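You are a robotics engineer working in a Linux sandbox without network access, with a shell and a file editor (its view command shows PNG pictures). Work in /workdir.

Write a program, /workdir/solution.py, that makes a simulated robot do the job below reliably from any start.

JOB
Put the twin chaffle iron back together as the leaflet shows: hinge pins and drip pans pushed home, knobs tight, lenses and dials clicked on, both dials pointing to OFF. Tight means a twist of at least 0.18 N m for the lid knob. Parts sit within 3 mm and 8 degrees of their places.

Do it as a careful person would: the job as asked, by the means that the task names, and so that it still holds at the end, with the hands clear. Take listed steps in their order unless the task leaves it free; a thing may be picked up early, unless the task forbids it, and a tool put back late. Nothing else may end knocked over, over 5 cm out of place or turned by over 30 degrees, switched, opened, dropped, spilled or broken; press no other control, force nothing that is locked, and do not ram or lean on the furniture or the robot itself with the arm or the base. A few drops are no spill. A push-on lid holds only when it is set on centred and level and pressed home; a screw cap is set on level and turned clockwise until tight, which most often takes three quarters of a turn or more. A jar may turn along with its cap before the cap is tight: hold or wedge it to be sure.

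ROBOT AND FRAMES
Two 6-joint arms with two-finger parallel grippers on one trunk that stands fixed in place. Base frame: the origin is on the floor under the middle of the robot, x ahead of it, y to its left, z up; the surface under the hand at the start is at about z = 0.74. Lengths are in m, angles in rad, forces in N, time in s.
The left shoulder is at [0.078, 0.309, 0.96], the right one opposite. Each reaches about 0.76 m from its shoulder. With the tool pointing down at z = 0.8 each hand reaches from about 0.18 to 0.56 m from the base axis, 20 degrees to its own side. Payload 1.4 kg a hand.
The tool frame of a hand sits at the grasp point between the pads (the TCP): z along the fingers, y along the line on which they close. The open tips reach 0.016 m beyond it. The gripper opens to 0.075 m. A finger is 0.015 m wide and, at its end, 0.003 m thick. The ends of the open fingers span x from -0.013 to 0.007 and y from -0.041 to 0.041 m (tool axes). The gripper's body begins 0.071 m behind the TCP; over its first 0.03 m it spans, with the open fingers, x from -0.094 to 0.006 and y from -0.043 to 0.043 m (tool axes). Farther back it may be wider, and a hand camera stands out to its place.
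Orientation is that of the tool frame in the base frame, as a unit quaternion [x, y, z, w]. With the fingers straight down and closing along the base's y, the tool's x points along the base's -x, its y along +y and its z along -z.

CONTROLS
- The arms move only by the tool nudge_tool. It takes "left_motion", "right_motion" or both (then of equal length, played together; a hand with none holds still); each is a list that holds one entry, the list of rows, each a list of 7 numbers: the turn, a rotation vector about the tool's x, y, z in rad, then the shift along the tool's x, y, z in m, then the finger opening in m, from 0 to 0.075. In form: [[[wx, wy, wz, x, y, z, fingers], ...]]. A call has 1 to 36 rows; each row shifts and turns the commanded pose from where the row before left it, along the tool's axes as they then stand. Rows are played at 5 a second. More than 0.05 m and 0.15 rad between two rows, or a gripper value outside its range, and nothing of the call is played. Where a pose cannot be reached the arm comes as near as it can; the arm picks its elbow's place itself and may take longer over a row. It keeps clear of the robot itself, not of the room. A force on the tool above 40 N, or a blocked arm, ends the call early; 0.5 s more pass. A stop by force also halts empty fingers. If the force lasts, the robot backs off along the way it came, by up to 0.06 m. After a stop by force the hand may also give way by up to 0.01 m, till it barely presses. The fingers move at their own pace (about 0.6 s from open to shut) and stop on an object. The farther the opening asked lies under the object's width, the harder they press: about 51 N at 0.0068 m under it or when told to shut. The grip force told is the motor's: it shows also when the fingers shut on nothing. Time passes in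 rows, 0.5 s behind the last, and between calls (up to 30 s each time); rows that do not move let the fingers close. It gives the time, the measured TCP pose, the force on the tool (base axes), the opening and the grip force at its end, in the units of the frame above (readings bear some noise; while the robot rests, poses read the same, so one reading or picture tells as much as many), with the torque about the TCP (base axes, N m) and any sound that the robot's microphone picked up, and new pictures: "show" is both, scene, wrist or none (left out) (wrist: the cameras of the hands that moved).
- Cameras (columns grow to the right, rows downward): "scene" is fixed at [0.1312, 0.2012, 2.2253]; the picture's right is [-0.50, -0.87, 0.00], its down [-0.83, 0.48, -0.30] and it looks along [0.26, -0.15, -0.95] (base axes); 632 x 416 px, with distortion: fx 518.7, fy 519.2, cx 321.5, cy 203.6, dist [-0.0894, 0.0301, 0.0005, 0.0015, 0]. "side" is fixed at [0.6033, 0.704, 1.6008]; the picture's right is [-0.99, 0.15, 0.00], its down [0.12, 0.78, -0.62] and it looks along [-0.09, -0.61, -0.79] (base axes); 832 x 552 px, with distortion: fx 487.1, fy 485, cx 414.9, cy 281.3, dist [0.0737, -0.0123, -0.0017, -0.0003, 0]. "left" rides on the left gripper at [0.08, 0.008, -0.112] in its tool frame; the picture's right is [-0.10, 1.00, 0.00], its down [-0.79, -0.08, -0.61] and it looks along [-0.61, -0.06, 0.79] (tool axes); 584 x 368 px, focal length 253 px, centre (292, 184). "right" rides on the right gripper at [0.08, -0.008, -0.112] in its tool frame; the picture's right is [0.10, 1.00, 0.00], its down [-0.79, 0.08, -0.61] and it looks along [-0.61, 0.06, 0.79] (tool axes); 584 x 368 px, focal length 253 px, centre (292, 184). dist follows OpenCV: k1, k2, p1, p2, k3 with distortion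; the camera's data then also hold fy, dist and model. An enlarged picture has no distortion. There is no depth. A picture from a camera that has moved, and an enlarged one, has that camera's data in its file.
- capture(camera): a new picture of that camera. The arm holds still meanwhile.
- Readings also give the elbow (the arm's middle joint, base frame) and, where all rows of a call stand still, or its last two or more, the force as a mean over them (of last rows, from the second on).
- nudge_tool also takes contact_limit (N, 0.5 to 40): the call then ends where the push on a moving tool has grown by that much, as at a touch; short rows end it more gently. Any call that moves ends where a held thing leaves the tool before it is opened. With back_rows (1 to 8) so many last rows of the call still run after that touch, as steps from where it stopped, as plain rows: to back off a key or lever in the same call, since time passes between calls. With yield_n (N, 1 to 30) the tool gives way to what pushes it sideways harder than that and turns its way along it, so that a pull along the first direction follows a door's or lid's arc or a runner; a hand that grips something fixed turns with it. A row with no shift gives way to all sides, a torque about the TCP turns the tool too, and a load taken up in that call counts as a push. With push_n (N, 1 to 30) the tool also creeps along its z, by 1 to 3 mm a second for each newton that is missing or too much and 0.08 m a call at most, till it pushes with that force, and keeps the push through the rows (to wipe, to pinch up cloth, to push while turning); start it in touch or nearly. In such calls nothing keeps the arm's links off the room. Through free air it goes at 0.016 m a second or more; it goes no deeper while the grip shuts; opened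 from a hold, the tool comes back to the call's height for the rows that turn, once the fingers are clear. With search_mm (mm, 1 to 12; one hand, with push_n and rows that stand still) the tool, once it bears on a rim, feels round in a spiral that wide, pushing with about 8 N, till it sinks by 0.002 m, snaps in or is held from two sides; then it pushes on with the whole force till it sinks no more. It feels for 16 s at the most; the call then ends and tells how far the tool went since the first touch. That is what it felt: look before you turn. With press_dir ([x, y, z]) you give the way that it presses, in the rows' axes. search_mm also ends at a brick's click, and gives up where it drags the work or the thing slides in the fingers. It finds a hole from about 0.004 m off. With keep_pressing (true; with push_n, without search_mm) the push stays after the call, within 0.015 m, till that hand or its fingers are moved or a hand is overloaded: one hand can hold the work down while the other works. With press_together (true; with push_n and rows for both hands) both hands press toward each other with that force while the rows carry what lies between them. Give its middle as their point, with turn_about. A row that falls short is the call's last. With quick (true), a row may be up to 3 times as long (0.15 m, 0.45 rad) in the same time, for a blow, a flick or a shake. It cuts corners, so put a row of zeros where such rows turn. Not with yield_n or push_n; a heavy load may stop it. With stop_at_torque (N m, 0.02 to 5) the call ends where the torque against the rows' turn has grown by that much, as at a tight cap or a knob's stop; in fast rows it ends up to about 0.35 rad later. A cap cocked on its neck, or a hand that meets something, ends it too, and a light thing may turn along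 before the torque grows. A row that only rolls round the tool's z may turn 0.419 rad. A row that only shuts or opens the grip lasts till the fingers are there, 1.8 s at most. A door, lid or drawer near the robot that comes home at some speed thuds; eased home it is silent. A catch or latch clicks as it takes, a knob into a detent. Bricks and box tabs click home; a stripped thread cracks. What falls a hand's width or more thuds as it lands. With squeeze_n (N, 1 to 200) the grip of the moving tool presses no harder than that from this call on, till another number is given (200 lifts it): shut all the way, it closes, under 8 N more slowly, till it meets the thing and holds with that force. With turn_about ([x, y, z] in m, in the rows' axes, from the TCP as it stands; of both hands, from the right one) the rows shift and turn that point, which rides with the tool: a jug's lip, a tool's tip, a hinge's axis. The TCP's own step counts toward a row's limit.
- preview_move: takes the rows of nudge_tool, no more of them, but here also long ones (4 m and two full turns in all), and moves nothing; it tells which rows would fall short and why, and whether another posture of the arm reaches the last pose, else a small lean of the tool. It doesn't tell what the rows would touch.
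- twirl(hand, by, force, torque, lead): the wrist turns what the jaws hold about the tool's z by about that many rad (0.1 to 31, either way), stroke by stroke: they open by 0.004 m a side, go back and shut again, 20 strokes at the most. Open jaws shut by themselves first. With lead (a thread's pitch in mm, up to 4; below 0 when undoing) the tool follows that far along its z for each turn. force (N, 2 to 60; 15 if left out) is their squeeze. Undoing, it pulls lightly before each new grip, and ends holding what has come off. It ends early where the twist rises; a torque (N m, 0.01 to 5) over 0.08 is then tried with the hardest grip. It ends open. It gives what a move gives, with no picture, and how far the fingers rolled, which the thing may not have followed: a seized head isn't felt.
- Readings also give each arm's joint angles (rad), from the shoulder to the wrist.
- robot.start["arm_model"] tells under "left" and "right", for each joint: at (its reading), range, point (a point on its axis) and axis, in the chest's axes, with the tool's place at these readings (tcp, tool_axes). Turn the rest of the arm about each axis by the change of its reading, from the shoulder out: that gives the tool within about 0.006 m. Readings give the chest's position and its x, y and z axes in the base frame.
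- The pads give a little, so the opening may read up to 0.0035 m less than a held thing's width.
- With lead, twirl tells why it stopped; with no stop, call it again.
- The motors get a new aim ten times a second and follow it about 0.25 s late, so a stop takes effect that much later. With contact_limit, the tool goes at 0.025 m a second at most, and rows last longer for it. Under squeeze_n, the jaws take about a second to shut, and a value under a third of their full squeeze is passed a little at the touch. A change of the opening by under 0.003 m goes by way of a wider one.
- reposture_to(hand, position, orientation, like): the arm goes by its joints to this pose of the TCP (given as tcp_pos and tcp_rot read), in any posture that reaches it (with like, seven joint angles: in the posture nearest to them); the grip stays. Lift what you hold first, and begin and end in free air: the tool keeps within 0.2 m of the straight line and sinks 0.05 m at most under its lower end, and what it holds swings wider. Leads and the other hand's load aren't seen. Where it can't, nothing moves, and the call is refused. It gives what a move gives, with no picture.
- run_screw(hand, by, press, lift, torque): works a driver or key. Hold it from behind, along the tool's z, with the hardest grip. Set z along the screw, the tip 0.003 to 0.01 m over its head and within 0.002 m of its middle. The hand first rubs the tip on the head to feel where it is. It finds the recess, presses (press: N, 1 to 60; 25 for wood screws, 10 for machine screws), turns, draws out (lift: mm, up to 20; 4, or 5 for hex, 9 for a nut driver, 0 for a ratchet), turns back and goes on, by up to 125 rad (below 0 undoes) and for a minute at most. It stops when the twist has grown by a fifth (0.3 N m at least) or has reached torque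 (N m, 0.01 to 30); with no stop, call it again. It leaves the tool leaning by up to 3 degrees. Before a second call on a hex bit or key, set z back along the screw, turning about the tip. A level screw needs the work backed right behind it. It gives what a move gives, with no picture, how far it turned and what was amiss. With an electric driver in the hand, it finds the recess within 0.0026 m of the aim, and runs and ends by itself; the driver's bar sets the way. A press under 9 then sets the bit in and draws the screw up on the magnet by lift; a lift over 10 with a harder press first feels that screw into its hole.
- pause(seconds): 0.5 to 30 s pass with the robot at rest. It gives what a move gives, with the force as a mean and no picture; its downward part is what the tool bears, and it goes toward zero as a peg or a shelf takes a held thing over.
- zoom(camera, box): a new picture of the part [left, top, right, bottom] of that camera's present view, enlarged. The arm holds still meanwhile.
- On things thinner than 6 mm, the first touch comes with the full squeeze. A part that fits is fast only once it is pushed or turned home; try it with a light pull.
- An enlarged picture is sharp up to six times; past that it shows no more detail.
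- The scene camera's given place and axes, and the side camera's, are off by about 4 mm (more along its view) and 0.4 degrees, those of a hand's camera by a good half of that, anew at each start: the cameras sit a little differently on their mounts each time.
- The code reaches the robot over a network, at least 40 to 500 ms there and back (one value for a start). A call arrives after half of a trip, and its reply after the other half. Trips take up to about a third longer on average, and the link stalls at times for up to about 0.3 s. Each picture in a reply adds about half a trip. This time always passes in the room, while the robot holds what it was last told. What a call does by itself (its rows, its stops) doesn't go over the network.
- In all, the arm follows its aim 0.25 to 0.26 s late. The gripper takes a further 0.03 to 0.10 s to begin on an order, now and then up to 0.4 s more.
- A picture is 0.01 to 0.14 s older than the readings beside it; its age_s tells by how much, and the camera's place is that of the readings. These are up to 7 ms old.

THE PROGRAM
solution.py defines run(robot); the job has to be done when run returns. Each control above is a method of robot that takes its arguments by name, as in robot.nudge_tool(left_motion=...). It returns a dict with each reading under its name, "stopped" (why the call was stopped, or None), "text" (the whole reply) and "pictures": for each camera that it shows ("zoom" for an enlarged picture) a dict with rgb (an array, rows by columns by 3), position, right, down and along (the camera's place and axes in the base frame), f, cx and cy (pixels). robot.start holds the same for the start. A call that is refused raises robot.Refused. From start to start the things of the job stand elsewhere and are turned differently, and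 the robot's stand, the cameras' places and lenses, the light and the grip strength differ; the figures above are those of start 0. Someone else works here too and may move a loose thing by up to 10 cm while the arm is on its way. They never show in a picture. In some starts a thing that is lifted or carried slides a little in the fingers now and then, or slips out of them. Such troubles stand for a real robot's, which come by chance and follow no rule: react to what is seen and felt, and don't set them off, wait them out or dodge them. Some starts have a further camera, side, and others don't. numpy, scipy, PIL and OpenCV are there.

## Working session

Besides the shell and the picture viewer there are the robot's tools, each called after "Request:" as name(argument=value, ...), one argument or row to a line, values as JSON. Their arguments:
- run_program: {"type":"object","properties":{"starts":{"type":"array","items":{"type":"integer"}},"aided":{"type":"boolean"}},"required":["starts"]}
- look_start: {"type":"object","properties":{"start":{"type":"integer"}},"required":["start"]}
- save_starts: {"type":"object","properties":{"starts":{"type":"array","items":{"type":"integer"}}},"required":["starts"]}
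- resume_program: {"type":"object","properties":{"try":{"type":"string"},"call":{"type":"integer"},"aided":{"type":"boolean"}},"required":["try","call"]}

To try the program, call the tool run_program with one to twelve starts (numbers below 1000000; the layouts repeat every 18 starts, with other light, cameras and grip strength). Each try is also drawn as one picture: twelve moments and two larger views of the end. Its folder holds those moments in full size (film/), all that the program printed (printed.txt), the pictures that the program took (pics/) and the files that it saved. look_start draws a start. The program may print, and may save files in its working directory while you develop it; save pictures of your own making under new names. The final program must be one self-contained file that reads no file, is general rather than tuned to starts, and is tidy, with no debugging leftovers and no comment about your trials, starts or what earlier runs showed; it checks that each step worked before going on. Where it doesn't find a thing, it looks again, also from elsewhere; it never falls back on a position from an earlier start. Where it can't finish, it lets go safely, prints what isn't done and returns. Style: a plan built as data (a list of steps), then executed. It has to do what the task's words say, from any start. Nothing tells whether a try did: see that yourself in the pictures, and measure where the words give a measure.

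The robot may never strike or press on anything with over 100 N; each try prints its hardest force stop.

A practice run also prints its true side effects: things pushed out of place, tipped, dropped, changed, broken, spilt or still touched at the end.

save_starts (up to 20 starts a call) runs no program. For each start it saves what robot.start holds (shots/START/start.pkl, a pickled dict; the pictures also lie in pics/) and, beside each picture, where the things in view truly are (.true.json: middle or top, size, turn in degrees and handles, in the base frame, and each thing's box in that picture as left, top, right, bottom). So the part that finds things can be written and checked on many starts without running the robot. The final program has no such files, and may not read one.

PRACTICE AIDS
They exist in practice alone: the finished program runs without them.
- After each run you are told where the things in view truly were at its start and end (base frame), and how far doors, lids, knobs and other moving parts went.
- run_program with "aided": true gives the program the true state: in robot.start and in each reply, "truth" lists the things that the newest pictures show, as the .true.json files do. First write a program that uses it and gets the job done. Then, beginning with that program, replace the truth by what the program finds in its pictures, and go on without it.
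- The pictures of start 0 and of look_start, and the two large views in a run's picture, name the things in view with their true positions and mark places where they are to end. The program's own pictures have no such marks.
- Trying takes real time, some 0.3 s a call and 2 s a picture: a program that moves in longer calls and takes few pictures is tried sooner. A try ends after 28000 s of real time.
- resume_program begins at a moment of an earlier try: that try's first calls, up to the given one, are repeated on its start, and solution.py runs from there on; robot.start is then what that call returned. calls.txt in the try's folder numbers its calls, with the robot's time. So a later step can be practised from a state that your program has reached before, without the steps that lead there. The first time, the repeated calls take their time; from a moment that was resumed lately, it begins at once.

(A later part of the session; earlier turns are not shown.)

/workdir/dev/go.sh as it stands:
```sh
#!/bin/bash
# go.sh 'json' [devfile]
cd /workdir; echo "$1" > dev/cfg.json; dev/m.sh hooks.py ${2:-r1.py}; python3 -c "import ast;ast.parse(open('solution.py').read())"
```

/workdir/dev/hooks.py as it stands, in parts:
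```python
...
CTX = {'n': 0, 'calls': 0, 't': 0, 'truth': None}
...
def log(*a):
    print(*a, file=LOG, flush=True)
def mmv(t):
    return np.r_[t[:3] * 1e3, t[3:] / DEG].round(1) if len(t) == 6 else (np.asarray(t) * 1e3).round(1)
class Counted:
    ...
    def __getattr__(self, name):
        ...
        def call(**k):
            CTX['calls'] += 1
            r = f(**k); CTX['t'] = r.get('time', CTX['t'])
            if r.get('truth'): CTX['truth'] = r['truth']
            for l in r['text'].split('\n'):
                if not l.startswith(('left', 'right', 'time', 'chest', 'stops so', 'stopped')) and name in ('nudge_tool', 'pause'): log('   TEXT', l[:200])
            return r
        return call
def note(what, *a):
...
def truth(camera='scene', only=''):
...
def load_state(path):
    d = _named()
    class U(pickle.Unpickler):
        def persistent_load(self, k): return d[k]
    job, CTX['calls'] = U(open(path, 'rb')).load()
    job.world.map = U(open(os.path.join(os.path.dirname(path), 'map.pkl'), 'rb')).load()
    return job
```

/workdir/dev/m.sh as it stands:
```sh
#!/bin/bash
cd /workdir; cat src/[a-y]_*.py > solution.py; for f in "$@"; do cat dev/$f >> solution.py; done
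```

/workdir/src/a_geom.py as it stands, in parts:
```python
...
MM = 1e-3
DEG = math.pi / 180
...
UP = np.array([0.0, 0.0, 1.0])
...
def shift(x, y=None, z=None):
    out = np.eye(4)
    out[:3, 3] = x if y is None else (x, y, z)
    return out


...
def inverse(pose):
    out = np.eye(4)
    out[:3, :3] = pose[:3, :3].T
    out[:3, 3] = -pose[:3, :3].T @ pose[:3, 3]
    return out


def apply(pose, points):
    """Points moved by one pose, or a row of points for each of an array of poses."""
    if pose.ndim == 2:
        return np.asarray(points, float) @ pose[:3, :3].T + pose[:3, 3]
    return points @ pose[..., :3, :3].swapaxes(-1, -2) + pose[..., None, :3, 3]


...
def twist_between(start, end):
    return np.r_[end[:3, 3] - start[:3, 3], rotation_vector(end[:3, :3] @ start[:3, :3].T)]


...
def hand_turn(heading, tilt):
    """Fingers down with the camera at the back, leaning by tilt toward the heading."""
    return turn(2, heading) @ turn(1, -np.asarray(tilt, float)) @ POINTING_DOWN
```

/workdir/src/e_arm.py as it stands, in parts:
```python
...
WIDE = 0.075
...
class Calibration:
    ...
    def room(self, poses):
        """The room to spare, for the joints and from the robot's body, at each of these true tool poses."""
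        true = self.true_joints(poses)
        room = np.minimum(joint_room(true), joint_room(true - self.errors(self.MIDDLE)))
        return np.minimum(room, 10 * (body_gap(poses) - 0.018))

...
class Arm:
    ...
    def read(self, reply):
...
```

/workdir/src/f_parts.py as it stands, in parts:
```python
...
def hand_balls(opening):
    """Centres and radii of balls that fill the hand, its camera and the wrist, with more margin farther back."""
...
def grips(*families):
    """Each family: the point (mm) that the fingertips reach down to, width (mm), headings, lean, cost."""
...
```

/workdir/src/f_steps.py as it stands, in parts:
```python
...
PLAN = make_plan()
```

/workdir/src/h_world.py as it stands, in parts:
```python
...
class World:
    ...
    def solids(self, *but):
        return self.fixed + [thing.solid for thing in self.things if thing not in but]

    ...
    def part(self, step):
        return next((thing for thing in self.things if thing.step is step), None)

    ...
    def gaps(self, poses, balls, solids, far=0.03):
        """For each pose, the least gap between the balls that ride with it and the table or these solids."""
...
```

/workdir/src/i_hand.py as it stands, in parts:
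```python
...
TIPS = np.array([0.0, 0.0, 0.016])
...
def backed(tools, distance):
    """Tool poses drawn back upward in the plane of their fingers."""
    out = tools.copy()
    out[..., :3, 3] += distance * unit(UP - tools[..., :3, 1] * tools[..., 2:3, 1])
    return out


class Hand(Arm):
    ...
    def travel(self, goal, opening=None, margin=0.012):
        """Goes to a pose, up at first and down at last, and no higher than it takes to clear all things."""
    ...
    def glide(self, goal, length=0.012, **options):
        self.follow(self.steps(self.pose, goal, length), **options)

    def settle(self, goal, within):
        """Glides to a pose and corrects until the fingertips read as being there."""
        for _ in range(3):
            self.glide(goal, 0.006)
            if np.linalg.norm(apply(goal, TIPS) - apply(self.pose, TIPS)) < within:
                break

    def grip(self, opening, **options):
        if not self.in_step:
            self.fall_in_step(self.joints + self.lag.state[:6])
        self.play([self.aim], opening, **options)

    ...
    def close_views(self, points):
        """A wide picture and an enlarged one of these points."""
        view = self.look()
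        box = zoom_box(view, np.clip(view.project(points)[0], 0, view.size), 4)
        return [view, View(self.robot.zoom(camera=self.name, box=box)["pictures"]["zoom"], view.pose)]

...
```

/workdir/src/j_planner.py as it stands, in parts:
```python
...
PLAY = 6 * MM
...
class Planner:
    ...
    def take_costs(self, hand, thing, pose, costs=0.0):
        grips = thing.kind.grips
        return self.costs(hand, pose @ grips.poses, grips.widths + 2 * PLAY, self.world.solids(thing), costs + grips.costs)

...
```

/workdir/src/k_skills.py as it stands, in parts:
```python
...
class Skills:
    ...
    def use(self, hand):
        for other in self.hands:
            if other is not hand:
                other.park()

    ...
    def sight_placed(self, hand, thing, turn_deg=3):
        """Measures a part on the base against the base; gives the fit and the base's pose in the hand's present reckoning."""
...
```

Request:
resume_program(
  try="022_start2",
  call=402,
  aided=true,
)

```text
start 2: the program crashed; ended at 2201 s after 608 calls; force stops 0; side effects: none; picture: runs/027_start2/film.png
truly, at the start (base frame, m): twin chaffle iron base middle [0.523, -0.08, 0.781], turned -93.0 degrees; heating ring middle [0.325, 0.137, 0.744], turned -99.0 degrees; lower waffle plate middle [0.471, 0.153, 0.748], turned 90.0 degrees; upper waffle plate middle [0.342, 0.35, 0.764], turned 143.0 degrees; teal iron lid middle [0.553, 0.355, 0.755], turned 2.0 degrees; hinge pin middle [0.666, 0.127, 0.748], turned -64.0 degrees; drip pan middle [0.678, 0.261, 0.75], turned 86.0 degrees; heating ring middle [0.327, -0.02, 0.744], turned -119.0 degrees; lower waffle plate middle [0.476, -0.321, 0.748], turned -98.0 degrees; upper waffle plate middle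 [0.404, -0.529, 0.764], turned -56.0 degrees; yellow iron lid middle [0.588, -0.558, 0.755], turned 160.0 degrees; hinge pin middle [0.708, -0.415, 0.748], turned 25.0 degrees; drip pan middle [0.64, -0.312, 0.75], turned -132.0 degrees; lid knob middle [0.361, 0.221, 0.75], turned 129.0 degrees; heat dial middle [0.318, -0.281, 0.749], turned 168.0 degrees; lamp lens middle [0.28, 0.052, 0.747], turned 126.0 degrees
truly, at the end (base frame, m): twin chaffle iron base middle [0.494, -0.068, 0.781], turned -82.0 degrees; lower waffle plate middle [0.5, -0.141, 0.792], turned -82.0 degrees; upper waffle plate middle [0.529, -0.136, 0.82], turned -83.0 degrees; teal iron lid middle [0.512, 0.005, 0.817], turned -78.0 degrees; hinge pin middle [0.572, 0.029, 0.811], turned -82.0 degrees; drip pan middle [0.678, 0.261, 0.75], turned 86.0 degrees; lower waffle plate middle [0.48, 0.005, 0.792], turned -83.0 degrees; yellow iron lid middle [0.532, -0.136, 0.823], turned -84.0 degrees; hinge pin middle [0.595, -0.137, 0.811], turned 98.0 degrees; drip pan middle [0.64, -0.312, 0.75], turned -132.0 degrees; lid knob middle [0.361, 0.221, 0.75], turned 129.0 degrees; heat dial middle [0.318, -0.281, 0.749], turned 168.0 degrees; lamp lens middle [0.28, 0.052, 0.747], turned 126.0 degrees; lid knob middle [0.497, 0.002, 0.843], turned 177.0 degrees; lamp lens middle [0.362, 0.056, 0.747], turned 20.0 degrees; leaflet middle [0.83, -0.054, 0.873], turned -89.0 degrees
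Traceback (most recent call last):
  File "solution.py", line 2039, in execute
    self.carry(step, [thing])
    ~~~~~~~~~~^^^^^^^^^^^^^^^
  File "solution.py", line 2066, in carry
    self.insert(move.hand, step)
    ~~~~~~~~~~~^^^^^^^^^^^^^^^^^
  File "solution.py", line 1888, in insert
    self.sight_track(hand, track)
    ~~~~~~~~~~~~~~~~^^^^^^^^^^^^^
  File "solution.py", line 1819, in sight_track
    track.base = self.sight_base(hand, views)
                 ~~~~~~~~~~~~~~~^^^^^^^^^^^^^
  File "solution.py", line 1799, in sight_base
    raise Setback("the base is not where it was")
<run_path>.Setback: the base is not where it was

During handling of the above exception, another exception occurred:

Traceback (most recent call last):
  File "solution.py", line 2226, in run
    job.execute(PLAN[i])
    ~~~~~~~~~~~^^^^^^^^^
  File "solution.py", line 2042, in execute
    self.recover()
    ~~~~~~~~~~~~^^
  File "solution.py", line 2105, in recover
    self.set_down(hand, hand.load.home)
    ~~~~~~~~~~~~~^^^^^^^^^^^^^^^^^^^^^^
  File "solution.py", line 1865, in set_down
    hand.travel(raised(pose, 0.025) @ inverse(hand.held))
    ~~~~~~~~~~~^^^^^^^^^^^^^^^^^^^^^^^^^^^^^^^^^^^^^^^^^^
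  File "solution.py", line 1457, in travel
    self.follow([*self.steps(self.pose, path[0]), *path, *self.steps(path[-1], goal)], opening=opening)
    ~~~~~~~~~~~^^^^^^^^^^^^^^^^^^^^^^^^^^^^^^^^^^^^^^^^^^^^^^^^^^^^^^^^^^^^^^^^^^^^^^^^^^^^^^^^^^^^^^^^
  File "solution.py", line 2178, in follow
    return _follow(self, poses, wrench, *a, **k)
  File "solution.py", line 862, in follow
    self.play(aims + aims[-1:], **options)
    ~~~~~~~~~^^^^^^^^^^^^^^^^^^^^^^^^^^^^^
  File "solution.py", line 834, in play
    raise Setback(f"the {self.name} arm was stopped: {self.reply['stopped'] or 'out of reach'}")
<run_path>.Setback: the left arm was stopped: stopped in row 30 (left hand): the held thing left the tool; the commanded pose is now the measured one
```

```bash
cd /workdir; cut -c1-260 runs/027_start2/log.txt | head -230
```

```text
  glance []
 seated #2 yellow lid seen=0.62 n=1628 shows=None d [ 2.6  1.1 -0.4 -0.6 -8.   2.3] sd [0.1 0.  0.1]
  offset [-1.4  2.1  4.7] [5.2 2.3] 0.1
 seated #4 yellow lid seen=0.57 n=1591 shows=None d [ 0.5  0.6 -1.2  0.6 -0.1 -4.4] sd [0.1 0.  0.1]
  offset [-2.1  2.4  4.2] [ 5.3 -2.1] 0.1
lid False
press 2 [-2.1 -1.2 -1.2]
  TRUTH [0.523, -0.08] upper plate(73,23,80|-0,1) teal lid(-72,27,77|-0,0) upper plate(-73,24,80|-0,0) yellow lid(73,27,83|-2,6)
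press 4 [-3.1  0.4 -1.3]
  TRUTH [0.523, -0.08] upper plate(73,23,80|-0,1) teal lid(-72,27,77|-0,0) upper plate(-73,24,80|-0,0) yellow lid(73,27,83|-2,6)
press 7 [-2.5 -1.5 -2.4]
  TRUTH [0.523, -0.08] upper plate(73,23,80|-0,1) teal lid(-72,27,77|-0,0) upper plate(-73,24,80|-0,0) yellow lid(73,27,83|-2,6)
press 10 [-3.5 -0.3 -2.8]
  TRUTH [0.523, -0.08] upper plate(73,23,80|-0,1) teal lid(-72,27,77|-0,0) upper plate(-73,24,80|-0,0) yellow lid(74,27,83|-2,6)
press 13 [-3.5 -1.7 -3.7]
  TRUTH [0.523, -0.08] upper plate(73,23,80|-0,1) teal lid(-72,27,77|-0,0) upper plate(-73,24,80|-0,0) yellow lid(74,27,83|-2,6)
  TRUTH [0.523, -0.08] lower plate(74,-5,52|-0,0) upper plate(73,24,80|-0,0) teal lid(-72,27,77|-0,0) hinge pin(-88,91,71|-2,9) lower plate(-73,-4,52|1,0) upper plate(-73,24,80|-0,0) yellow lid(74,27,83|-2,6) hinge pin(83,89,71|180,12)
STATE s8 call=440 t=873 cpu=7
  push left 1.0 8.0
 seated #6 hinge pin seen=0.65 n=220 shows=None d [ 1.4 -1.5 -1.6 -1.  -0.6  1.2] sd [0.5 0.2 0.3]
  shove 3 [3.2 0.1 1.9]
  TRUTH [0.523, -0.08] teal lid(-72,26,77|-0,0) hinge pin(-82,90,71|-2,10) yellow lid(74,28,83|-2,6) hinge pin(83,89,71|180,12)
  shove 6 [ 5.5 -0.3  2.2]
  TRUTH [0.523, -0.08] teal lid(-72,26,77|-0,0) hinge pin(-82,91,71|-1,10) yellow lid(74,28,83|-2,6) hinge pin(83,89,71|180,12)
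  shove 9 [ 9.6 -1.8  2.8]
  TRUTH [0.523, -0.08] teal lid(-72,27,77|-0,0) hinge pin(-82,91,71|-1,9) yellow lid(74,28,83|-2,6) hinge pin(83,89,71|180,12)
  shove 11 [10.9 -2.1  3.2]
  TRUTH [0.523, -0.08] teal lid(-72,27,77|-0,0) hinge pin(-82,91,71|-0,9) yellow lid(74,28,83|-2,6) hinge pin(83,89,71|180,12)
 seated #8 hinge pin seen=0.64 n=174 shows=None d [-0.4 -0.4 -0.7 -0.2 -0.4 -0.9] sd [0.7 0.2 0.3]
  offset [ 0.3  0.9 -1.4] [0.  0.4] 0.7
  TRUTH [0.523, -0.08] lower plate(74,-4,52|0,0) teal lid(-73,27,77|0,0) hinge pin(-82,91,71|0,9) lower plate(-73,-5,52|0,0) upper plate(-73,23,80|0,0) yellow lid(74,28,83|-2,6) hinge pin(82,90,71|-180,12)
STATE s9 call=464 t=925 cpu=9
  push right 0.5 0.0
 seated #10 hinge pin seen=0.55 n=206 shows=None d [ -0.5  -0.6  -1.   -2.2 -12.6  -1.9] sd [0.6 0.2 0.5]
  shove 3 [-2.9  0.2  0.4]
  TRUTH [0.523, -0.08] teal lid(-72,28,77|-0,0) hinge pin(-81,91,71|-0,9) yellow lid(73,27,83|-1,6) hinge pin(83,89,71|180,12)
  shove 6 [-5.3 -0.2  0.1]
  TRUTH [0.523, -0.08] teal lid(-72,28,77|-0,0) hinge pin(-81,91,71|-0,9) yellow lid(73,27,83|-1,6) hinge pin(83,89,71|180,12)
  shove 9 [-8.6 -0.5  1. ]
  TRUTH [0.523, -0.08] teal lid(-72,28,77|-0,0) hinge pin(-81,91,71|-0,9) yellow lid(73,27,83|-1,6) hinge pin(83,89,71|180,12)
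  shove 11 [-9.6 -0.7  1.2]
  TRUTH [0.523, -0.08] teal lid(-72,28,77|-0,0) hinge pin(-81,91,71|-0,9) yellow lid(73,27,83|-1,6) hinge pin(83,89,71|180,12)
 seated #12 hinge pin seen=0.66 n=210 shows=None d [ 2.  -0.3 -0.7 -0.8 -7.2 -0.3] sd [0.5 0.2 0.5]
  offset [0.2 1.4 0. ] [ 0.  -2.4] 0.5
  TRUTH [0.523, -0.08] lower plate(74,-5,52|-0,0) upper plate(73,24,80|-0,0) teal lid(-72,28,77|-0,0) hinge pin(-81,91,71|-0,9) lower plate(-73,-4,52|-0,0) upper plate(-73,24,80|-0,0) yellow lid(74,27,83|-1,6) hinge pin(83,89,71|180,12)
STATE s10 call=488 t=975 cpu=12
  glance [0.03]
MOVE t=975 lid knob (left) ('right', np.float64(2.9), [0.324, -0.113], 'grip', 153, 'tilt', 30, False)
  peck [ 0.  0. 12.] 0.0 found [-0.5 -0.4 10.9]
  peck [0.  0.  2.9] 0.0 found [ 1.  -0.9  7.3]
  peck [ 0.5 -0.5  6.3] 2.5 found [-1.6  1.3  1.1]
  weight -0.08
  stroke right 4.7 13 40
 seated #21 lid knob seen=0.74 n=238 shows=None d [-3.2  1.1 -1.8  0.2  0.3 -0. ] sd [0.1 0.4 0.2]
  turn 0 10.0 0.05 10.6 [ 2.  -4.1 -1.6 -0.   0.2 -0.1] [-4.3, -5.4, -0.6]
  TRUTH [0.523, -0.08] lid knob(-72,11,105|-154,0)
  back -0.01
  turn 1 10.0 0.05 12.3 [ 1.4 -2.9 -0.2 -0.4 -0.  -0.2] [-2.1, -2.6, 0.5]
  TRUTH [0.523, -0.08] lid knob(-73,11,105|86,0)
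  back -0.05
  turn 2 10.0 0.05 11.9 [ 2.  -3.7  0.1 -0.1 -0.3 -0.1] [-4.0, -3.9, 0.4]
  TRUTH [0.523, -0.08] lid knob(-73,11,105|-35,0)
  back -0.01
  turn 3 10.0 0.07 11.9 [ 1.1 -2.7 -1.5  0.1  0.1  0.1] [-2.8, -5.3, 0.1]
  TRUTH [0.523, -0.08] lid knob(-73,11,104|-154,0)
  back -0.05
  turn 4 10.0 0.1 6.3 [ 1.4 -2.7 -1.3 -0.4 -0.1 -0. ] [-5.8, -6.4, 0.9]
  TRUTH [0.523, -0.08] lid knob(-74,11,104|85,0)
  back -0.05
  turn 5 10.0 0.04 10.5 [ 0.8 -2.3 -0.6 -0.1 -0.1 -0.3] [-3.3, -3.9, 0.2]
  TRUTH [0.523, -0.08] lid knob(-74,11,104|-35,0)
  back -0.04
  turn 6 10.0 0.08 12.3 [ 0.6 -2.3 -2.7  0.1  0.2  0.3] [-4.1, -3.8, -0.7]
  TRUTH [0.523, -0.08] lid knob(-74,11,103|-155,0)
  back -0.03
  turn 7 10.0 0.05 9.4 [ 0.4 -1.3 -2.  -0.   0.2 -0.1] [-0.2, -1.5, 0.4]
  TRUTH [0.523, -0.08] lid knob(-74,11,103|85,0)
  back -0.03
  turn 8 10.0 0.08 10.4 [ 0.   0.3 -0.8  0.   0.2  0.7] [-2.9, -3.8, 0.1]
  TRUTH [0.523, -0.08] lid knob(-76,11,103|-34,0)
  back -0.03
  turn 9 10.0 0.19 9.7 [-5.6  7.6  1.8  0.9  0.9  1.9] [-2.0, 0.0, 1.4]
  TRUTH [0.523, -0.08] lid knob(-82,13,103|-52,0)
  back -0.07
  turn 10 12.5 0.11 12.8 [-10.8   9.2  -2.5   0.9   2.1   1.8] [-5.4, -3.8, 1.8]
  SETBACK lid knob (left) the right arm was stopped: out of reach
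  survey [('base', [0.519, -0.079]), ('drip pan', [0.635, -0.31]), ('drip pan', [0.672, 0.262]), ('lid knob', [0.356, 0.222]), ('heat dial', [0.315, -0.28]), ('heat dial', [0.313, -0.172]), ('lamp lens', [0.362, 0.057]), ('lamp lens', [0.276, 0.052])]
  glance []
  stroke right 4.6 13 40
 seated #23 lid knob seen=0.68 n=218 shows=None d [ 4.3  4.  -1.4 -0.5 -0.1  0. ] sd [0.1 0.5 0.2]
  turn 0 10.0 0.17 8.9 [-3.9  2.5 -2.6  0.1  0.9  1.2] [-4.3, -4.9, 0.2]
  TRUTH [0.523, -0.08] lid knob(-82,14,103|-56,0)
  back -0.03
  turn 1 10.0 0.11 8.4 [-4.   3.  -3.5  0.4  0.9  1.2] [-3.2, -4.7, -0.3]
  TRUTH [0.523, -0.08] lid knob(-82,13,103|-59,0)
  back 0.0
  turn 2 10.0 0.16 9.9 [-3.7  2.9 -3.3  0.3  1.   1.2] [-2.8, -3.7, -0.1]
  TRUTH [0.523, -0.08] lid knob(-82,13,103|-60,0)
  back -0.02
  turn 3 10.0 0.15 8.5 [-2.3  2.2 -1.8  0.5  0.4  0.8] [-3.6, -4.5, 0.4]
  TRUTH [0.523, -0.08] lid knob(-82,13,103|-60,0)
  back -0.04
  turn 4 10.0 0.2 11.1 [-2.6  3.2 -2.   0.4  0.7  1.1] [0.2, -0.2, -0.2]
  TRUTH [0.523, -0.08] lid knob(-82,13,103|-61,0)
  back -0.04
  turn 5 12.5 0.18 9.5 [-1.7  2.4 -1.1  0.3  0.6  1.2] [-3.0, -3.7, 0.4]
  TRUTH [0.523, -0.08] lid knob(-82,13,103|-61,0)
  back -0.04
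  turn 6 15.625 0.23 16.8 [-5.2  3.8 -4.7  0.3  1.7  1.2] [-1.8, -1.3, 0.3]
  TRUTH [0.523, -0.08] lid knob(-82,13,103|-63,0)
  back -0.06
  turn 7 19.53125 0.27 18.1 [-1.6  2.4 -0.7  0.2  0.8  1.6] [-3.1, -3.7, 1.1]
  TRUTH [0.523, -0.08] lid knob(-82,13,103|-64,0)
  back -0.04
  turn 8 24.4140625 0.46 24.0 [-1.6  2.5 -0.5 -0.1  1.   2.3] [-3.2, -4.4, 0.8]
  TRUTH [0.523, -0.08] lid knob(-82,13,103|-68,0)
 seated #25 lid knob seen=0.72 n=264 shows=None d [ 1.7  3.3 -2.9  1.  -0.  -0. ] sd [0.3 0.1 0.2]
  offset [-8.2  1.8 -2.9] [0.9 0. ] 0.3
 seated #27 lid knob seen=0.72 n=242 shows=None d [-0.3  2.1 -1.5 -1.1  0.6  0. ] sd [0.3 0.2 0.3]
  offset [-10.2   1.3  -3.9] [0.4 0. ] 0.3
MOVE t=1420 lid knob (left) ('right', np.float64(0.6), [0.537, 0.004], 'grip', 218, 'tilt', 35, False)
  peck [ 0.  0. 12.] 0.0 found [ 8.4 -1.2 -1.1]
  peck [ 0.  0. 12.] 0.0 found [ 7.8 -1.1 -1.3]
  peck [ 0.  0. 12.] 0.0 found [ 7.1 -1.1 -0.7]
  weight 0.24
  stroke right 4.5 13 40
 seated #36 lid knob seen=0.69 n=214 shows=None d [-1.   3.4 -1.7 -0.4 -0.   0. ] sd [0.1 0.5 0.2]
  turn 0 10.0 0.2 10.7 [-3.9  4.9 -2.4  0.3  1.3  1.3] [-4.0, -4.1, 0.8]
  TRUTH [0.514, -0.078] lid knob(-82,13,103|-108,0)
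  back -0.01
  turn 1 12.5 0.19 10.5 [-0.4  3.8 -0.3  0.4  0.1  1.2] [-2.8, -3.0, 0.8]
  TRUTH [0.514, -0.078] lid knob(-82,13,103|-108,0)
  back -0.01
  turn 2 15.625 0.22 11.5 [-4.6  4.8 -3.4  0.5  1.3  1.4] [-1.8, -2.6, 0.3]
  TRUTH [0.514, -0.078] lid knob(-82,12,103|-108,0)
  back -0.01
  turn 3 19.53125 0.31 18.4 [-0.6  3.7 -1.2  0.3  0.4  1.6] [-2.5, -3.7, -0.5]
  TRUTH [0.514, -0.078] lid knob(-82,12,103|-108,0)
  back -0.02
  turn 4 24.4140625 0.42 22.3 [-0.9  4.3 -1.2  0.3  0.6  1.9] [-2.8, -4.7, -0.2]
  TRUTH [0.514, -0.078] lid knob(-82,13,103|-108,0)
 seated #38 lid knob seen=0.69 n=262 shows=None d [ 2.7  4.7 -3.   0.8  0.2  0. ] sd [0.3 0.1 0.2]
  offset [-7.7  1.3 -2.9] [ 0.6 -0. ] 0.3
 seated #40 lid knob seen=0.63 n=242 shows=None d [ 0.1  2.2 -1.6 -0.7  0.4  0. ] sd [0.3 0.3 0.3]
  offset [-10.    1.3  -3.8] [ 0.2 -0. ] 0.3
MOVE t=1564 lid knob (left) ('right', np.float64(0.5), [0.525, 0.007], 'grip', 282, 'tilt', 35, False)
  peck [ 0.  0. 12.] 0.0 found [3.8 2.6 2.8]
  peck [ 0.  0. 12.] 0.0 found [2.9 2.4 3.1]
  peck [ 0.  0. 12.] 0.0 found [2.8 2.6 2.8]
  weight 0.5
  stroke right 4.4 13 40
 seated #49 lid knob seen=0.74 n=214 shows=None d [-2.   3.1 -5.2  0.1  0.1 -0. ] sd [0.1 0.5 0.3]
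  turn 0 10.0 0.2 7.3 [-7.3  7.4 -2.8  0.9  1.5  1.6] [-2.0, -1.4, 1.5]
  TRUTH [0.51, -0.076] lid knob(-83,12,103|-109,0)
  back 0.02
  turn 1 12.5 0.17 9.2 [-4.1  5.9 -1.7  0.7  1.   1.1] [-2.9, -2.1, 1.0]
  TRUTH [0.51, -0.076] lid knob(-83,12,103|-109,0)
  back -0.03
  turn 2 12.5 0.18 11.0 [-4.7  6.2 -1.8  0.5  0.6  1.2] [-3.2, -1.8, 0.1]
  TRUTH [0.51, -0.076] lid knob(-83,12,103|-109,0)
  back -0.02
  turn 3 15.625 0.18 11.5 [-3.5  5.6 -1.4  0.6  0.5  1.2] [-3.3, -2.8, 1.2]
  TRUTH [0.51, -0.076] lid knob(-83,12,103|-109,0)
  back -0.04
  turn 4 19.53125 0.26 16.2 [-3.3  5.5 -1.1  0.6  0.8  1. ] [-4.2, -3.8, -0.2]
  TRUTH [0.51, -0.076] lid knob(-83,12,103|-109,0)
  back -0.02
  turn 5 24.4140625 0.31 20.2 [-3.5  5.3 -2.6  0.7  0.7  1.7] [-2.3, -3.7, 0.1]
  TRUTH [0.51, -0.076] lid knob(-83,12,103|-110,0)
  back -0.01
  turn 6 30.517578125 0.28 27.9 [ 2.7  2.9  0.3  0.6 -0.3  1.2] [0.3, 0.1, -0.1]
  TRUTH [0.51, -0.076] lid knob(-83,12,103|-110,0)
  back -0.02
  turn 7 38.14697265625 0.42 35.2 [-1.   5.  -1.8  0.6  0.6  1.9] [-1.5, -3.4, 0.0]
  TRUTH [0.51, -0.076] lid knob(-83,12,103|-110,0)
 seated #51 lid knob seen=0.67 n=264 shows=None d [ 3.   5.  -2.5  0.4  0.2 -0. ] sd [0.3 0.1 0.2]
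  offset [-7.7  0.9 -2.8] [ 0.7 -0. ] 0.3
 seated #53 lid knob seen=0.62 n=272 shows=None d [ 0.   0.1 -1.8  0.8 -0.5 -0. ] sd [0.2 0.2 0.2]
  offset [-7.6  0.8 -4. ] [ 1.7 -0. ] 0.2
MOVE t=1775 lid knob (left) ('right', np.float64(0.5), [0.518, 0.007], 'grip', 346, 'tilt', 35, False)
  peck [ 0.  0. 12.] 0.0 found [2.2 5.6 3. ]
  peck [ 0.  0. 12.] 0.0 found [1.3 5.3 3.1]
  peck [ 0.  0. 12.] 0.0 found [1.2 5.1 3.3]
  weight 1.25
  stroke right 4.4 13 35
 seated #62 lid knob seen=0.72 n=210 shows=None d [-0.7  3.2 -5.4 -0.2  0.2  0. ] sd [0.1 0.5 0.3]
  turn 0 10.0 0.19 10.4 [-4.3  5.6 -1.4  0.6  0.9  1.1] [-5.6, -4.1, 0.8]
  TRUTH [0.507, -0.075] lid knob(-83,12,103|-111,0)
  back -0.03
  turn 1 12.5 0.14 8.7 [-4.8  5.3 -1.2  0.8  0.7  1. ] [-3.5, -2.9, 0.1]
  TRUTH [0.507, -0.075] lid knob(-83,12,103|-111,0)
  back -0.01
  turn 2 12.5 0.14 8.8 [ 0.5  4.4  2.9  0.5 -0.6  0.7] [-3.9, -3.9, 0.9]
  TRUTH [0.507, -0.075] lid knob(-83,12,103|-111,0)
  back -0.04
  turn 3 12.5 0.22 11.5 [-3.3  4.9 -1.7  0.4  0.6  1.3] [-2.6, -3.9, 0.4]
  TRUTH [0.507, -0.075] lid knob(-83,12,103|-111,0)
  back -0.06
  turn 4 15.625 0.2 9.8 [ 2.7  3.2  0.8  0.7 -0.9  0.4] [-2.2, -3.4, 0.4]
  TRUTH [0.507, -0.075] lid knob(-83,12,103|-111,0)
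  back 0.01
  turn 5 19.53125 0.3 17.9 [-2.7  4.9 -1.5  0.3  0.9  1.2] [-2.6, -3.6, 0.0]
  TRUTH [0.507, -0.075] lid knob(-83,12,103|-111,0)
  back -0.02
  turn 6 24.4140625 0.3 22.9 [-3.2  5.1 -0.9  0.5  0.6  1.4] [-3.8, -4.3, 0.2]
  TRUTH [0.507, -0.075] lid knob(-83,12,103|-111,0)
  back -0.03
  turn 7 30.517578125 0.28 29.0 [-1.3  4.2 -0.1  0.6  0.4  1.6] [-3.0, -4.0, 0.9]
  SETBACK lid knob (left) the right arm was stopped: out of reach
  survey [('base', [0.502, -0.074]), ('drip pan', [0.635, -0.31]), ('drip pan', [0.672, 0.261]), ('lid knob', [0.356, 0.222]), ('heat dial', [0.315, -0.28]), ('heat dial', [0.313, -0.172]), ('lamp lens', [0.362, 0.057]), ('lamp lens', [0.276, 0.052])]
  glance []
  stroke right 4.4 13 35
 seated #64 lid knob seen=0.65 n=220 shows=None d [-0.4  4.3 -0.1 -0.3 -0.3  0. ] sd [0.1 0.5 0.3]
  turn 0 10.0 0.18 11.6 [-1.   1.4 -1.8 -0.1  0.4  0.8] [-3.6, -3.9, 0.6]
  TRUTH [0.507, -0.075] lid knob(-83,12,103|-111,0)
  back -0.02
  turn 1 12.5 0.22 11.2 [-1.5  1.5 -0.3  0.2  0.7  1.1] [-3.5, -4.7, 0.7]
  TRUTH [0.507, -0.075] lid knob(-83,12,103|-111,0)
  back -0.02
  turn 2 15.625 0.21 11.0 [-2.5  1.7 -0.8  0.2  1.1  1.1] [-2.7, -3.5, 1.3]
  TRUTH [0.507, -0.075] lid knob(-83,12,103|-111,0)
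  back -0.03
  turn 3 19.53125 0.32 17.7 [-2.2  1.4 -1.  -0.   1.   1.7] [-3.0, -3.6, 0.4]
  TRUTH [0.507, -0.075] lid knob(-83,12,103|-112,0)
  back 0.01
  turn 4 24.4140625 0.32 22.5 [-3.7  1.9 -1.9  0.2  1.1  2. ] [-3.0, -3.3, 1.2]
  TRUTH [0.507, -0.075] lid knob(-83,12,103|-112,0)
  back -0.02
  turn 5 30.517578125 0.39 28.3 [-1.9  1.7 -0.7  0.1  0.9  1.9] [-2.3, -3.1, 0.1]
  TRUTH [0.507, -0.075] lid knob(-83,12,103|-112,0)
```

View /workdir/runs/027_start2/film.png

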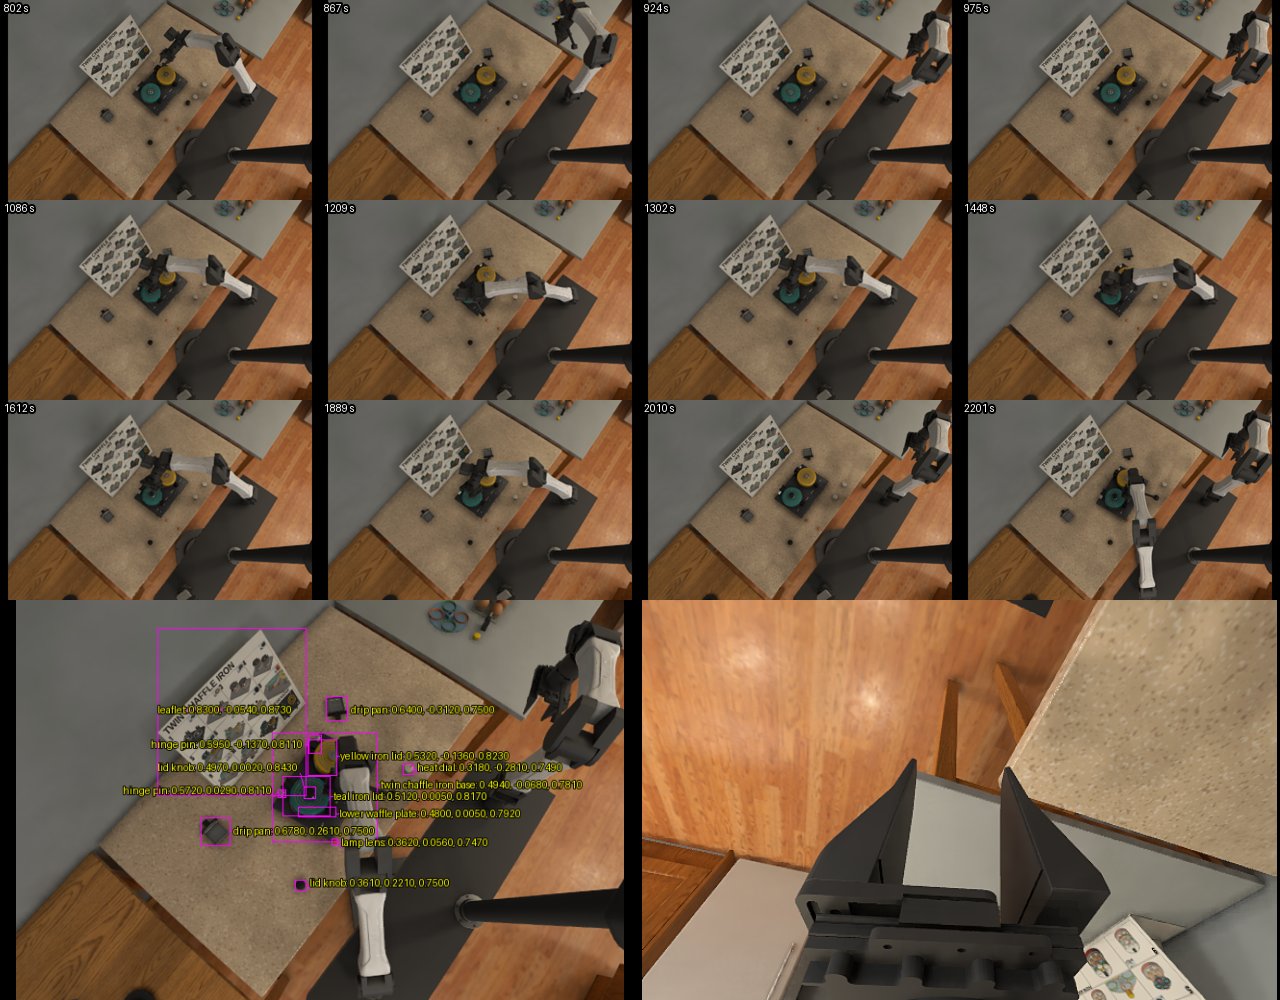

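```bash
cd /workdir; grep -n "TEXT" runs/027_start2/log.txt | cut -c1-250 | head; grep -n -i "reach" runs/027_start2/calls.txt | cut -c1-400 | head; tail -3 runs/027_start2/calls.txt | cut -c1-300; grep -n "STATE" runs/027_start2/log.txt; ls runs/027_start2; sed -n 230,260p runs/027_start2/log.txt | cut -c1-200
```

```text
1008 2193.4 s zoom
1009 2194.6 s nudge_tool
1010 2201.4 s nudge_tool
18:STATE s8 call=440 t=873 cpu=7
32:STATE s9 call=464 t=925 cpu=9
46:STATE s10 call=488 t=975 cpu=12
calls.txt
film
film.png
log.txt
map.pkl
o
pics
printed.txt
s10.pkl
s8.pkl
s9.pkl
solution.py
  TRUTH [0.507, -0.075] lid knob(-83,12,103|-112,0)
 seated #66 lid knob seen=0.65 n=266 shows=None d [ 1.7  1.  -2.7  0.8  0.5 -0. ] sd [0.3 0.1 0.2]
  offset [-7.9  0.4 -2.6] [ 0.6 -0. ] 0.3
 seated #68 lid knob seen=0.69 n=272 shows=None d [ 0.3 -0.5 -2.  -0.6  0.2  0. ] sd [0.2 0.1 0.2]
  offset [-7.3  0.6 -4. ] [ 0.3 -0. ] 0.2
MOVE t=2170 lid knob (left) ('left', np.float64(0.5), [0.514, 0.008], 'grip', 154, 'tilt', 35, False)
 base #72 base seen=0.23 n=338 shows=None d [ 0.7 -4.   0.1  0.  -0.   0.2] sd [0.1 0.2 0.2]
  SETBACK lid knob (left) the base is not where it was
    follow l t=2201 n=62 err [ 65.9  49.8  33.7 -24.4  13.4 -71.3] lag [0. 0. 0. 0. 0. 0.] F [ 3. -4.  1.] w=0.1 stopped in row 30 (left hand): the held thing left the tool; the commanded pose is now 
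```

```bash
cd /workdir; python3 - <<'E'
import re
s=open('dev/hooks.py').read()
s=s.replace("""            return r
        return call""","""            if 'reach' in r['text']: log('   REACH', [l[:400] for l in r['text'].split('\\n') if 'reach' in l])
            return r
        return call""")
open('dev/hooks.py','w').write(s)
E
cat > dev/e14.py <<'E'
def run(robot):
    CTX['robot'] = robot = Counted(robot)
    job = CTX['job'] = load_state('/workdir/runs/027_start2/s8.pkl'); W = job.world
    lid = W.part(PLAN[7]); h = job.hands[1]; job.use(h)
    for k, (heading, tilt, dist, z) in enumerate(((0.3, 48, 0.085, 0.075), (1.1, 48, 0.085, 0.075))):
        c = apply(W.base.pose, (0.074, 0.014, z))
        tool = shift(c - (dist + 0.02) * np.array([math.cos(heading), math.sin(heading), 0]) + (0, 0, 0.01)) @ hand_turn(heading, tilt * DEG)
        log('room', h.calibration.room(tool[None]), W.gaps(tool[None], hand_balls(WIDE), W.solids()))
        if h.calibration.room(tool[None])[0] < 0: continue
        h.travel(tool, WIDE)
        vs = h.close_views(apply(lid.pose, lid.kind.shape.hull))
        cv2.imwrite(f'low{k}.png', np.hstack([v.rgb for v in vs])[..., ::-1])
    costs = job.planner.take_costs(h, lid, lid.pose); g = lid.kind.grips.poses[costs.argmin()]
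    h.travel(backed(lid.pose @ g, 0.03), 0.034 + 2 * PLAY)
    fit, base = job.sight_placed(h, lid); h.settle(fit.pose @ g, 1.5 * MM); h.grip(0, squeeze_n=200)
    truth(h.name, 'yellow|upper|pin')
    for k in range(8):
        fit, base = job.sight_placed(h, lid)
        goal = base @ lid.step.seat; log('off', mmv(twist_between(lid.step.seat, inverse(base) @ fit.pose)))
        aside = 0.002 * (k > 1) * np.array([math.cos(2.4 * k), math.sin(2.4 * k), 0])
        h.glide(shift(aside) @ goal @ inverse(fit.pose) @ h.pose, 0.003, wrench=np.r_[-2 * UP, 0, 0, 0], at=TIPS)
        truth(h.name, 'yellow|upper|pin')
    h.grip(0.05); h.glide(backed(h.pose, 0.03)); job.use(None); truth()
E
dev/go.sh '{"pics":1,"fits":0}' e14.py
```

```text
(no output)
```

Request:
resume_program(
  try="027_start2",
  call=440,
  aided=true,
)

```text
start 2: the program crashed; ended at 934 s after 36 calls; force stops 1, the hardest at 40 N; side effects: ti lid1 is still touched; picture: runs/028_start2/film.png
truly, at the start (base frame, m): twin chaffle iron base middle [0.523, -0.08, 0.781], turned -93.0 degrees; heating ring middle [0.325, 0.137, 0.744], turned -99.0 degrees; lower waffle plate middle [0.471, 0.153, 0.748], turned 90.0 degrees; upper waffle plate middle [0.342, 0.35, 0.764], turned 143.0 degrees; teal iron lid middle [0.553, 0.355, 0.755], turned 2.0 degrees; hinge pin middle [0.666, 0.127, 0.748], turned -64.0 degrees; drip pan middle [0.678, 0.261, 0.75], turned 86.0 degrees; heating ring middle [0.327, -0.02, 0.744], turned -119.0 degrees; lower waffle plate middle [0.476, -0.321, 0.748], turned -98.0 degrees; upper waffle plate middle [0.404, -0.529, 0.764], turned -56.0 degrees; yellow iron lid middle [0.588, -0.558, 0.755], turned 160.0 degrees; hinge pin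 middle [0.708, -0.415, 0.748], turned 25.0 degrees; drip pan middle [0.64, -0.312, 0.75], turned -132.0 degrees; lid knob middle [0.361, 0.221, 0.75], turned 129.0 degrees; heat dial middle [0.318, -0.281, 0.749], turned 168.0 degrees; lamp lens middle [0.28, 0.052, 0.747], turned 126.0 degrees
truly, at the end (base frame, m): twin chaffle iron base middle [0.526, -0.081, 0.781], turned -92.0 degrees; lower waffle plate middle [0.519, -0.154, 0.792], turned -92.0 degrees; upper waffle plate middle [0.552, -0.154, 0.822], turned -94.0 degrees; teal iron lid middle [0.555, -0.009, 0.817], turned -92.0 degrees; hinge pin middle [0.619, 0.006, 0.811], turned -93.0 degrees; drip pan middle [0.678, 0.261, 0.75], turned 86.0 degrees; lower waffle plate middle [0.523, -0.007, 0.792], turned -92.0 degrees; upper waffle plate middle [0.551, -0.008, 0.82], turned -92.0 degrees; yellow iron lid middle [0.556, -0.154, 0.822], turned -93.0 degrees; hinge pin middle [0.613, -0.166, 0.811], turned 88.0 degrees; drip pan middle [0.64, -0.312, 0.75], turned -132.0 degrees; lid knob middle [0.361, 0.221, 0.75], turned 129.0 degrees; heat dial middle [0.318, -0.281, 0.749], turned 168.0 degrees; lamp lens middle [0.28, 0.052, 0.747], turned 126.0 degrees; lid knob middle [0.328, -0.114, 0.75], turned -60.0 degrees; heat dial middle [0.316, -0.173, 0.749], turned 3.0 degrees
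Traceback (most recent call last):
  File "solution.py", line 2226, in run
    h.glide(shift(aside) @ goal @ inverse(fit.pose) @ h.pose, 0.003, wrench=np.r_[-2 * UP, 0, 0, 0], at=TIPS)
    ~~~~~~~^^^^^^^^^^^^^^^^^^^^^^^^^^^^^^^^^^^^^^^^^^^^^^^^^^^^^^^^^^^^^^^^^^^^^^^^^^^^^^^^^^^^^^^^^^^^^^^^^^
  File "solution.py", line 1468, in glide
    self.follow(self.steps(self.pose, goal, length), **options)
    ~~~~~~~~~~~^^^^^^^^^^^^^^^^^^^^^^^^^^^^^^^^^^^^^^^^^^^^^^^^
  File "solution.py", line 2179, in follow
    return _follow(self, poses, wrench, *a, **k)
  File "solution.py", line 862, in follow
    self.play(aims + aims[-1:], **options)
    ~~~~~~~~~^^^^^^^^^^^^^^^^^^^^^^^^^^^^^
  File "solution.py", line 834, in play
    raise Setback(f"the {self.name} arm was stopped: {self.reply['stopped'] or 'out of reach'}")
<run_path>.Setback: the right arm was stopped: stopped in row 2 (right hand): the force on the tool passed its limit at 40 N (the readings are from after the stop); the commanded pose is now the measured one
```

```bash
cd /workdir; cut -c1-260 runs/028_start2/log.txt; cd runs/028_start2; ls; python3 -c "
import cv2,numpy as np,glob
a=[cv2.imread(f) for f in sorted(glob.glob('low*.png'))]
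cv2.imwrite('/tmp/a.png',np.vstack(a))"
```

```text
room [0.5] [0.]
room [0.8] [0.]
 seated #2 yellow lid seen=0.63 n=1592 shows=None d [-0.3 -1.  -0.8 -0.   0.2  0.3] sd [0.1 0.  0.1]
  TRUTH [0.523, -0.08] upper plate(73,23,80|-0,0) hinge pin(-88,91,71|-2,9) upper plate(-73,24,80|-0,0) yellow lid(73,27,83|-2,6) hinge pin(83,89,71|180,14)
 seated #4 yellow lid seen=0.64 n=1380 shows=None d [-0.1 -0.2 -0.9  0.5 -0.1 -0.3] sd [0.1 0.  0.1]
off [-1.5  1.6  4.6  5.5 -0.  -2.1]
  TRUTH [0.523, -0.08] upper plate(75,26,80|-0,0) hinge pin(-89,91,71|-2,9) upper plate(-73,23,80|-0,0) yellow lid(76,30,83|1,6) hinge pin(83,90,71|180,11)
 seated #6 yellow lid seen=0.63 n=1398 shows=None d [ 2.3 -3.  -1.   2.3  0.4  2.6] sd [0.  0.  0.1]
off [1.  3.8 5.  5.2 2.  0.4]
  TRUTH [0.523, -0.08] upper plate(76,26,80|-0,0) hinge pin(-88,91,71|-2,9) upper plate(-73,24,80|-0,0) yellow lid(76,30,83|2,6) hinge pin(83,90,71|180,10)
 seated #8 yellow lid seen=0.61 n=1418 shows=None d [ 0.5 -0.8 -1.2 -0.1  0.4  0.6] sd [0.  0.  0.1]
off [1.3 4.2 5.1 5.  1.6 1. ]
  TRUTH [0.523, -0.08] upper plate(76,26,80|-0,0) hinge pin(-88,91,71|-2,9) upper plate(-73,24,80|-0,0) yellow lid(76,31,84|1,6) hinge pin(83,90,71|180,9)
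 seated #10 yellow lid seen=0.62 n=1396 shows=None d [ 0.5 -0.3 -0.7  0.3  0.3 -0.1] sd [0.  0.  0.1]
off [1.2 4.5 5.4 4.8 1.6 1. ]
  TRUTH [0.525, -0.081] upper plate(73,30,82|-1,4) hinge pin(-91,90,71|-1,9) upper plate(-74,22,80|1,0) yellow lid(71,35,82|-0,6) hinge pin(80,92,71|-179,5)
 seated #12 yellow lid seen=0.62 n=1394 shows=None d [ 3.1  2.1 -0.2 -1.8  0.   2.3] sd [0.  0.  0.1]
off [-1.3  7.2  4.7  5.1 -0.3  3.3]
    press r t=934 n=10 err [ 7.7  3.4  5.4 -0.7 -5.6  3.4] lag [0. 0. 0. 0. 0. 0.] F [-14.  -3.   5.] w=32.2 stopped in row 2 (right hand): the force on the tool passed its limit at 40 N (the readings are from after the stop); the commanded pose is now the mea
calls.txt
film
film.png
log.txt
low0.png
low1.png
o
pics
printed.txt
solution.py
```

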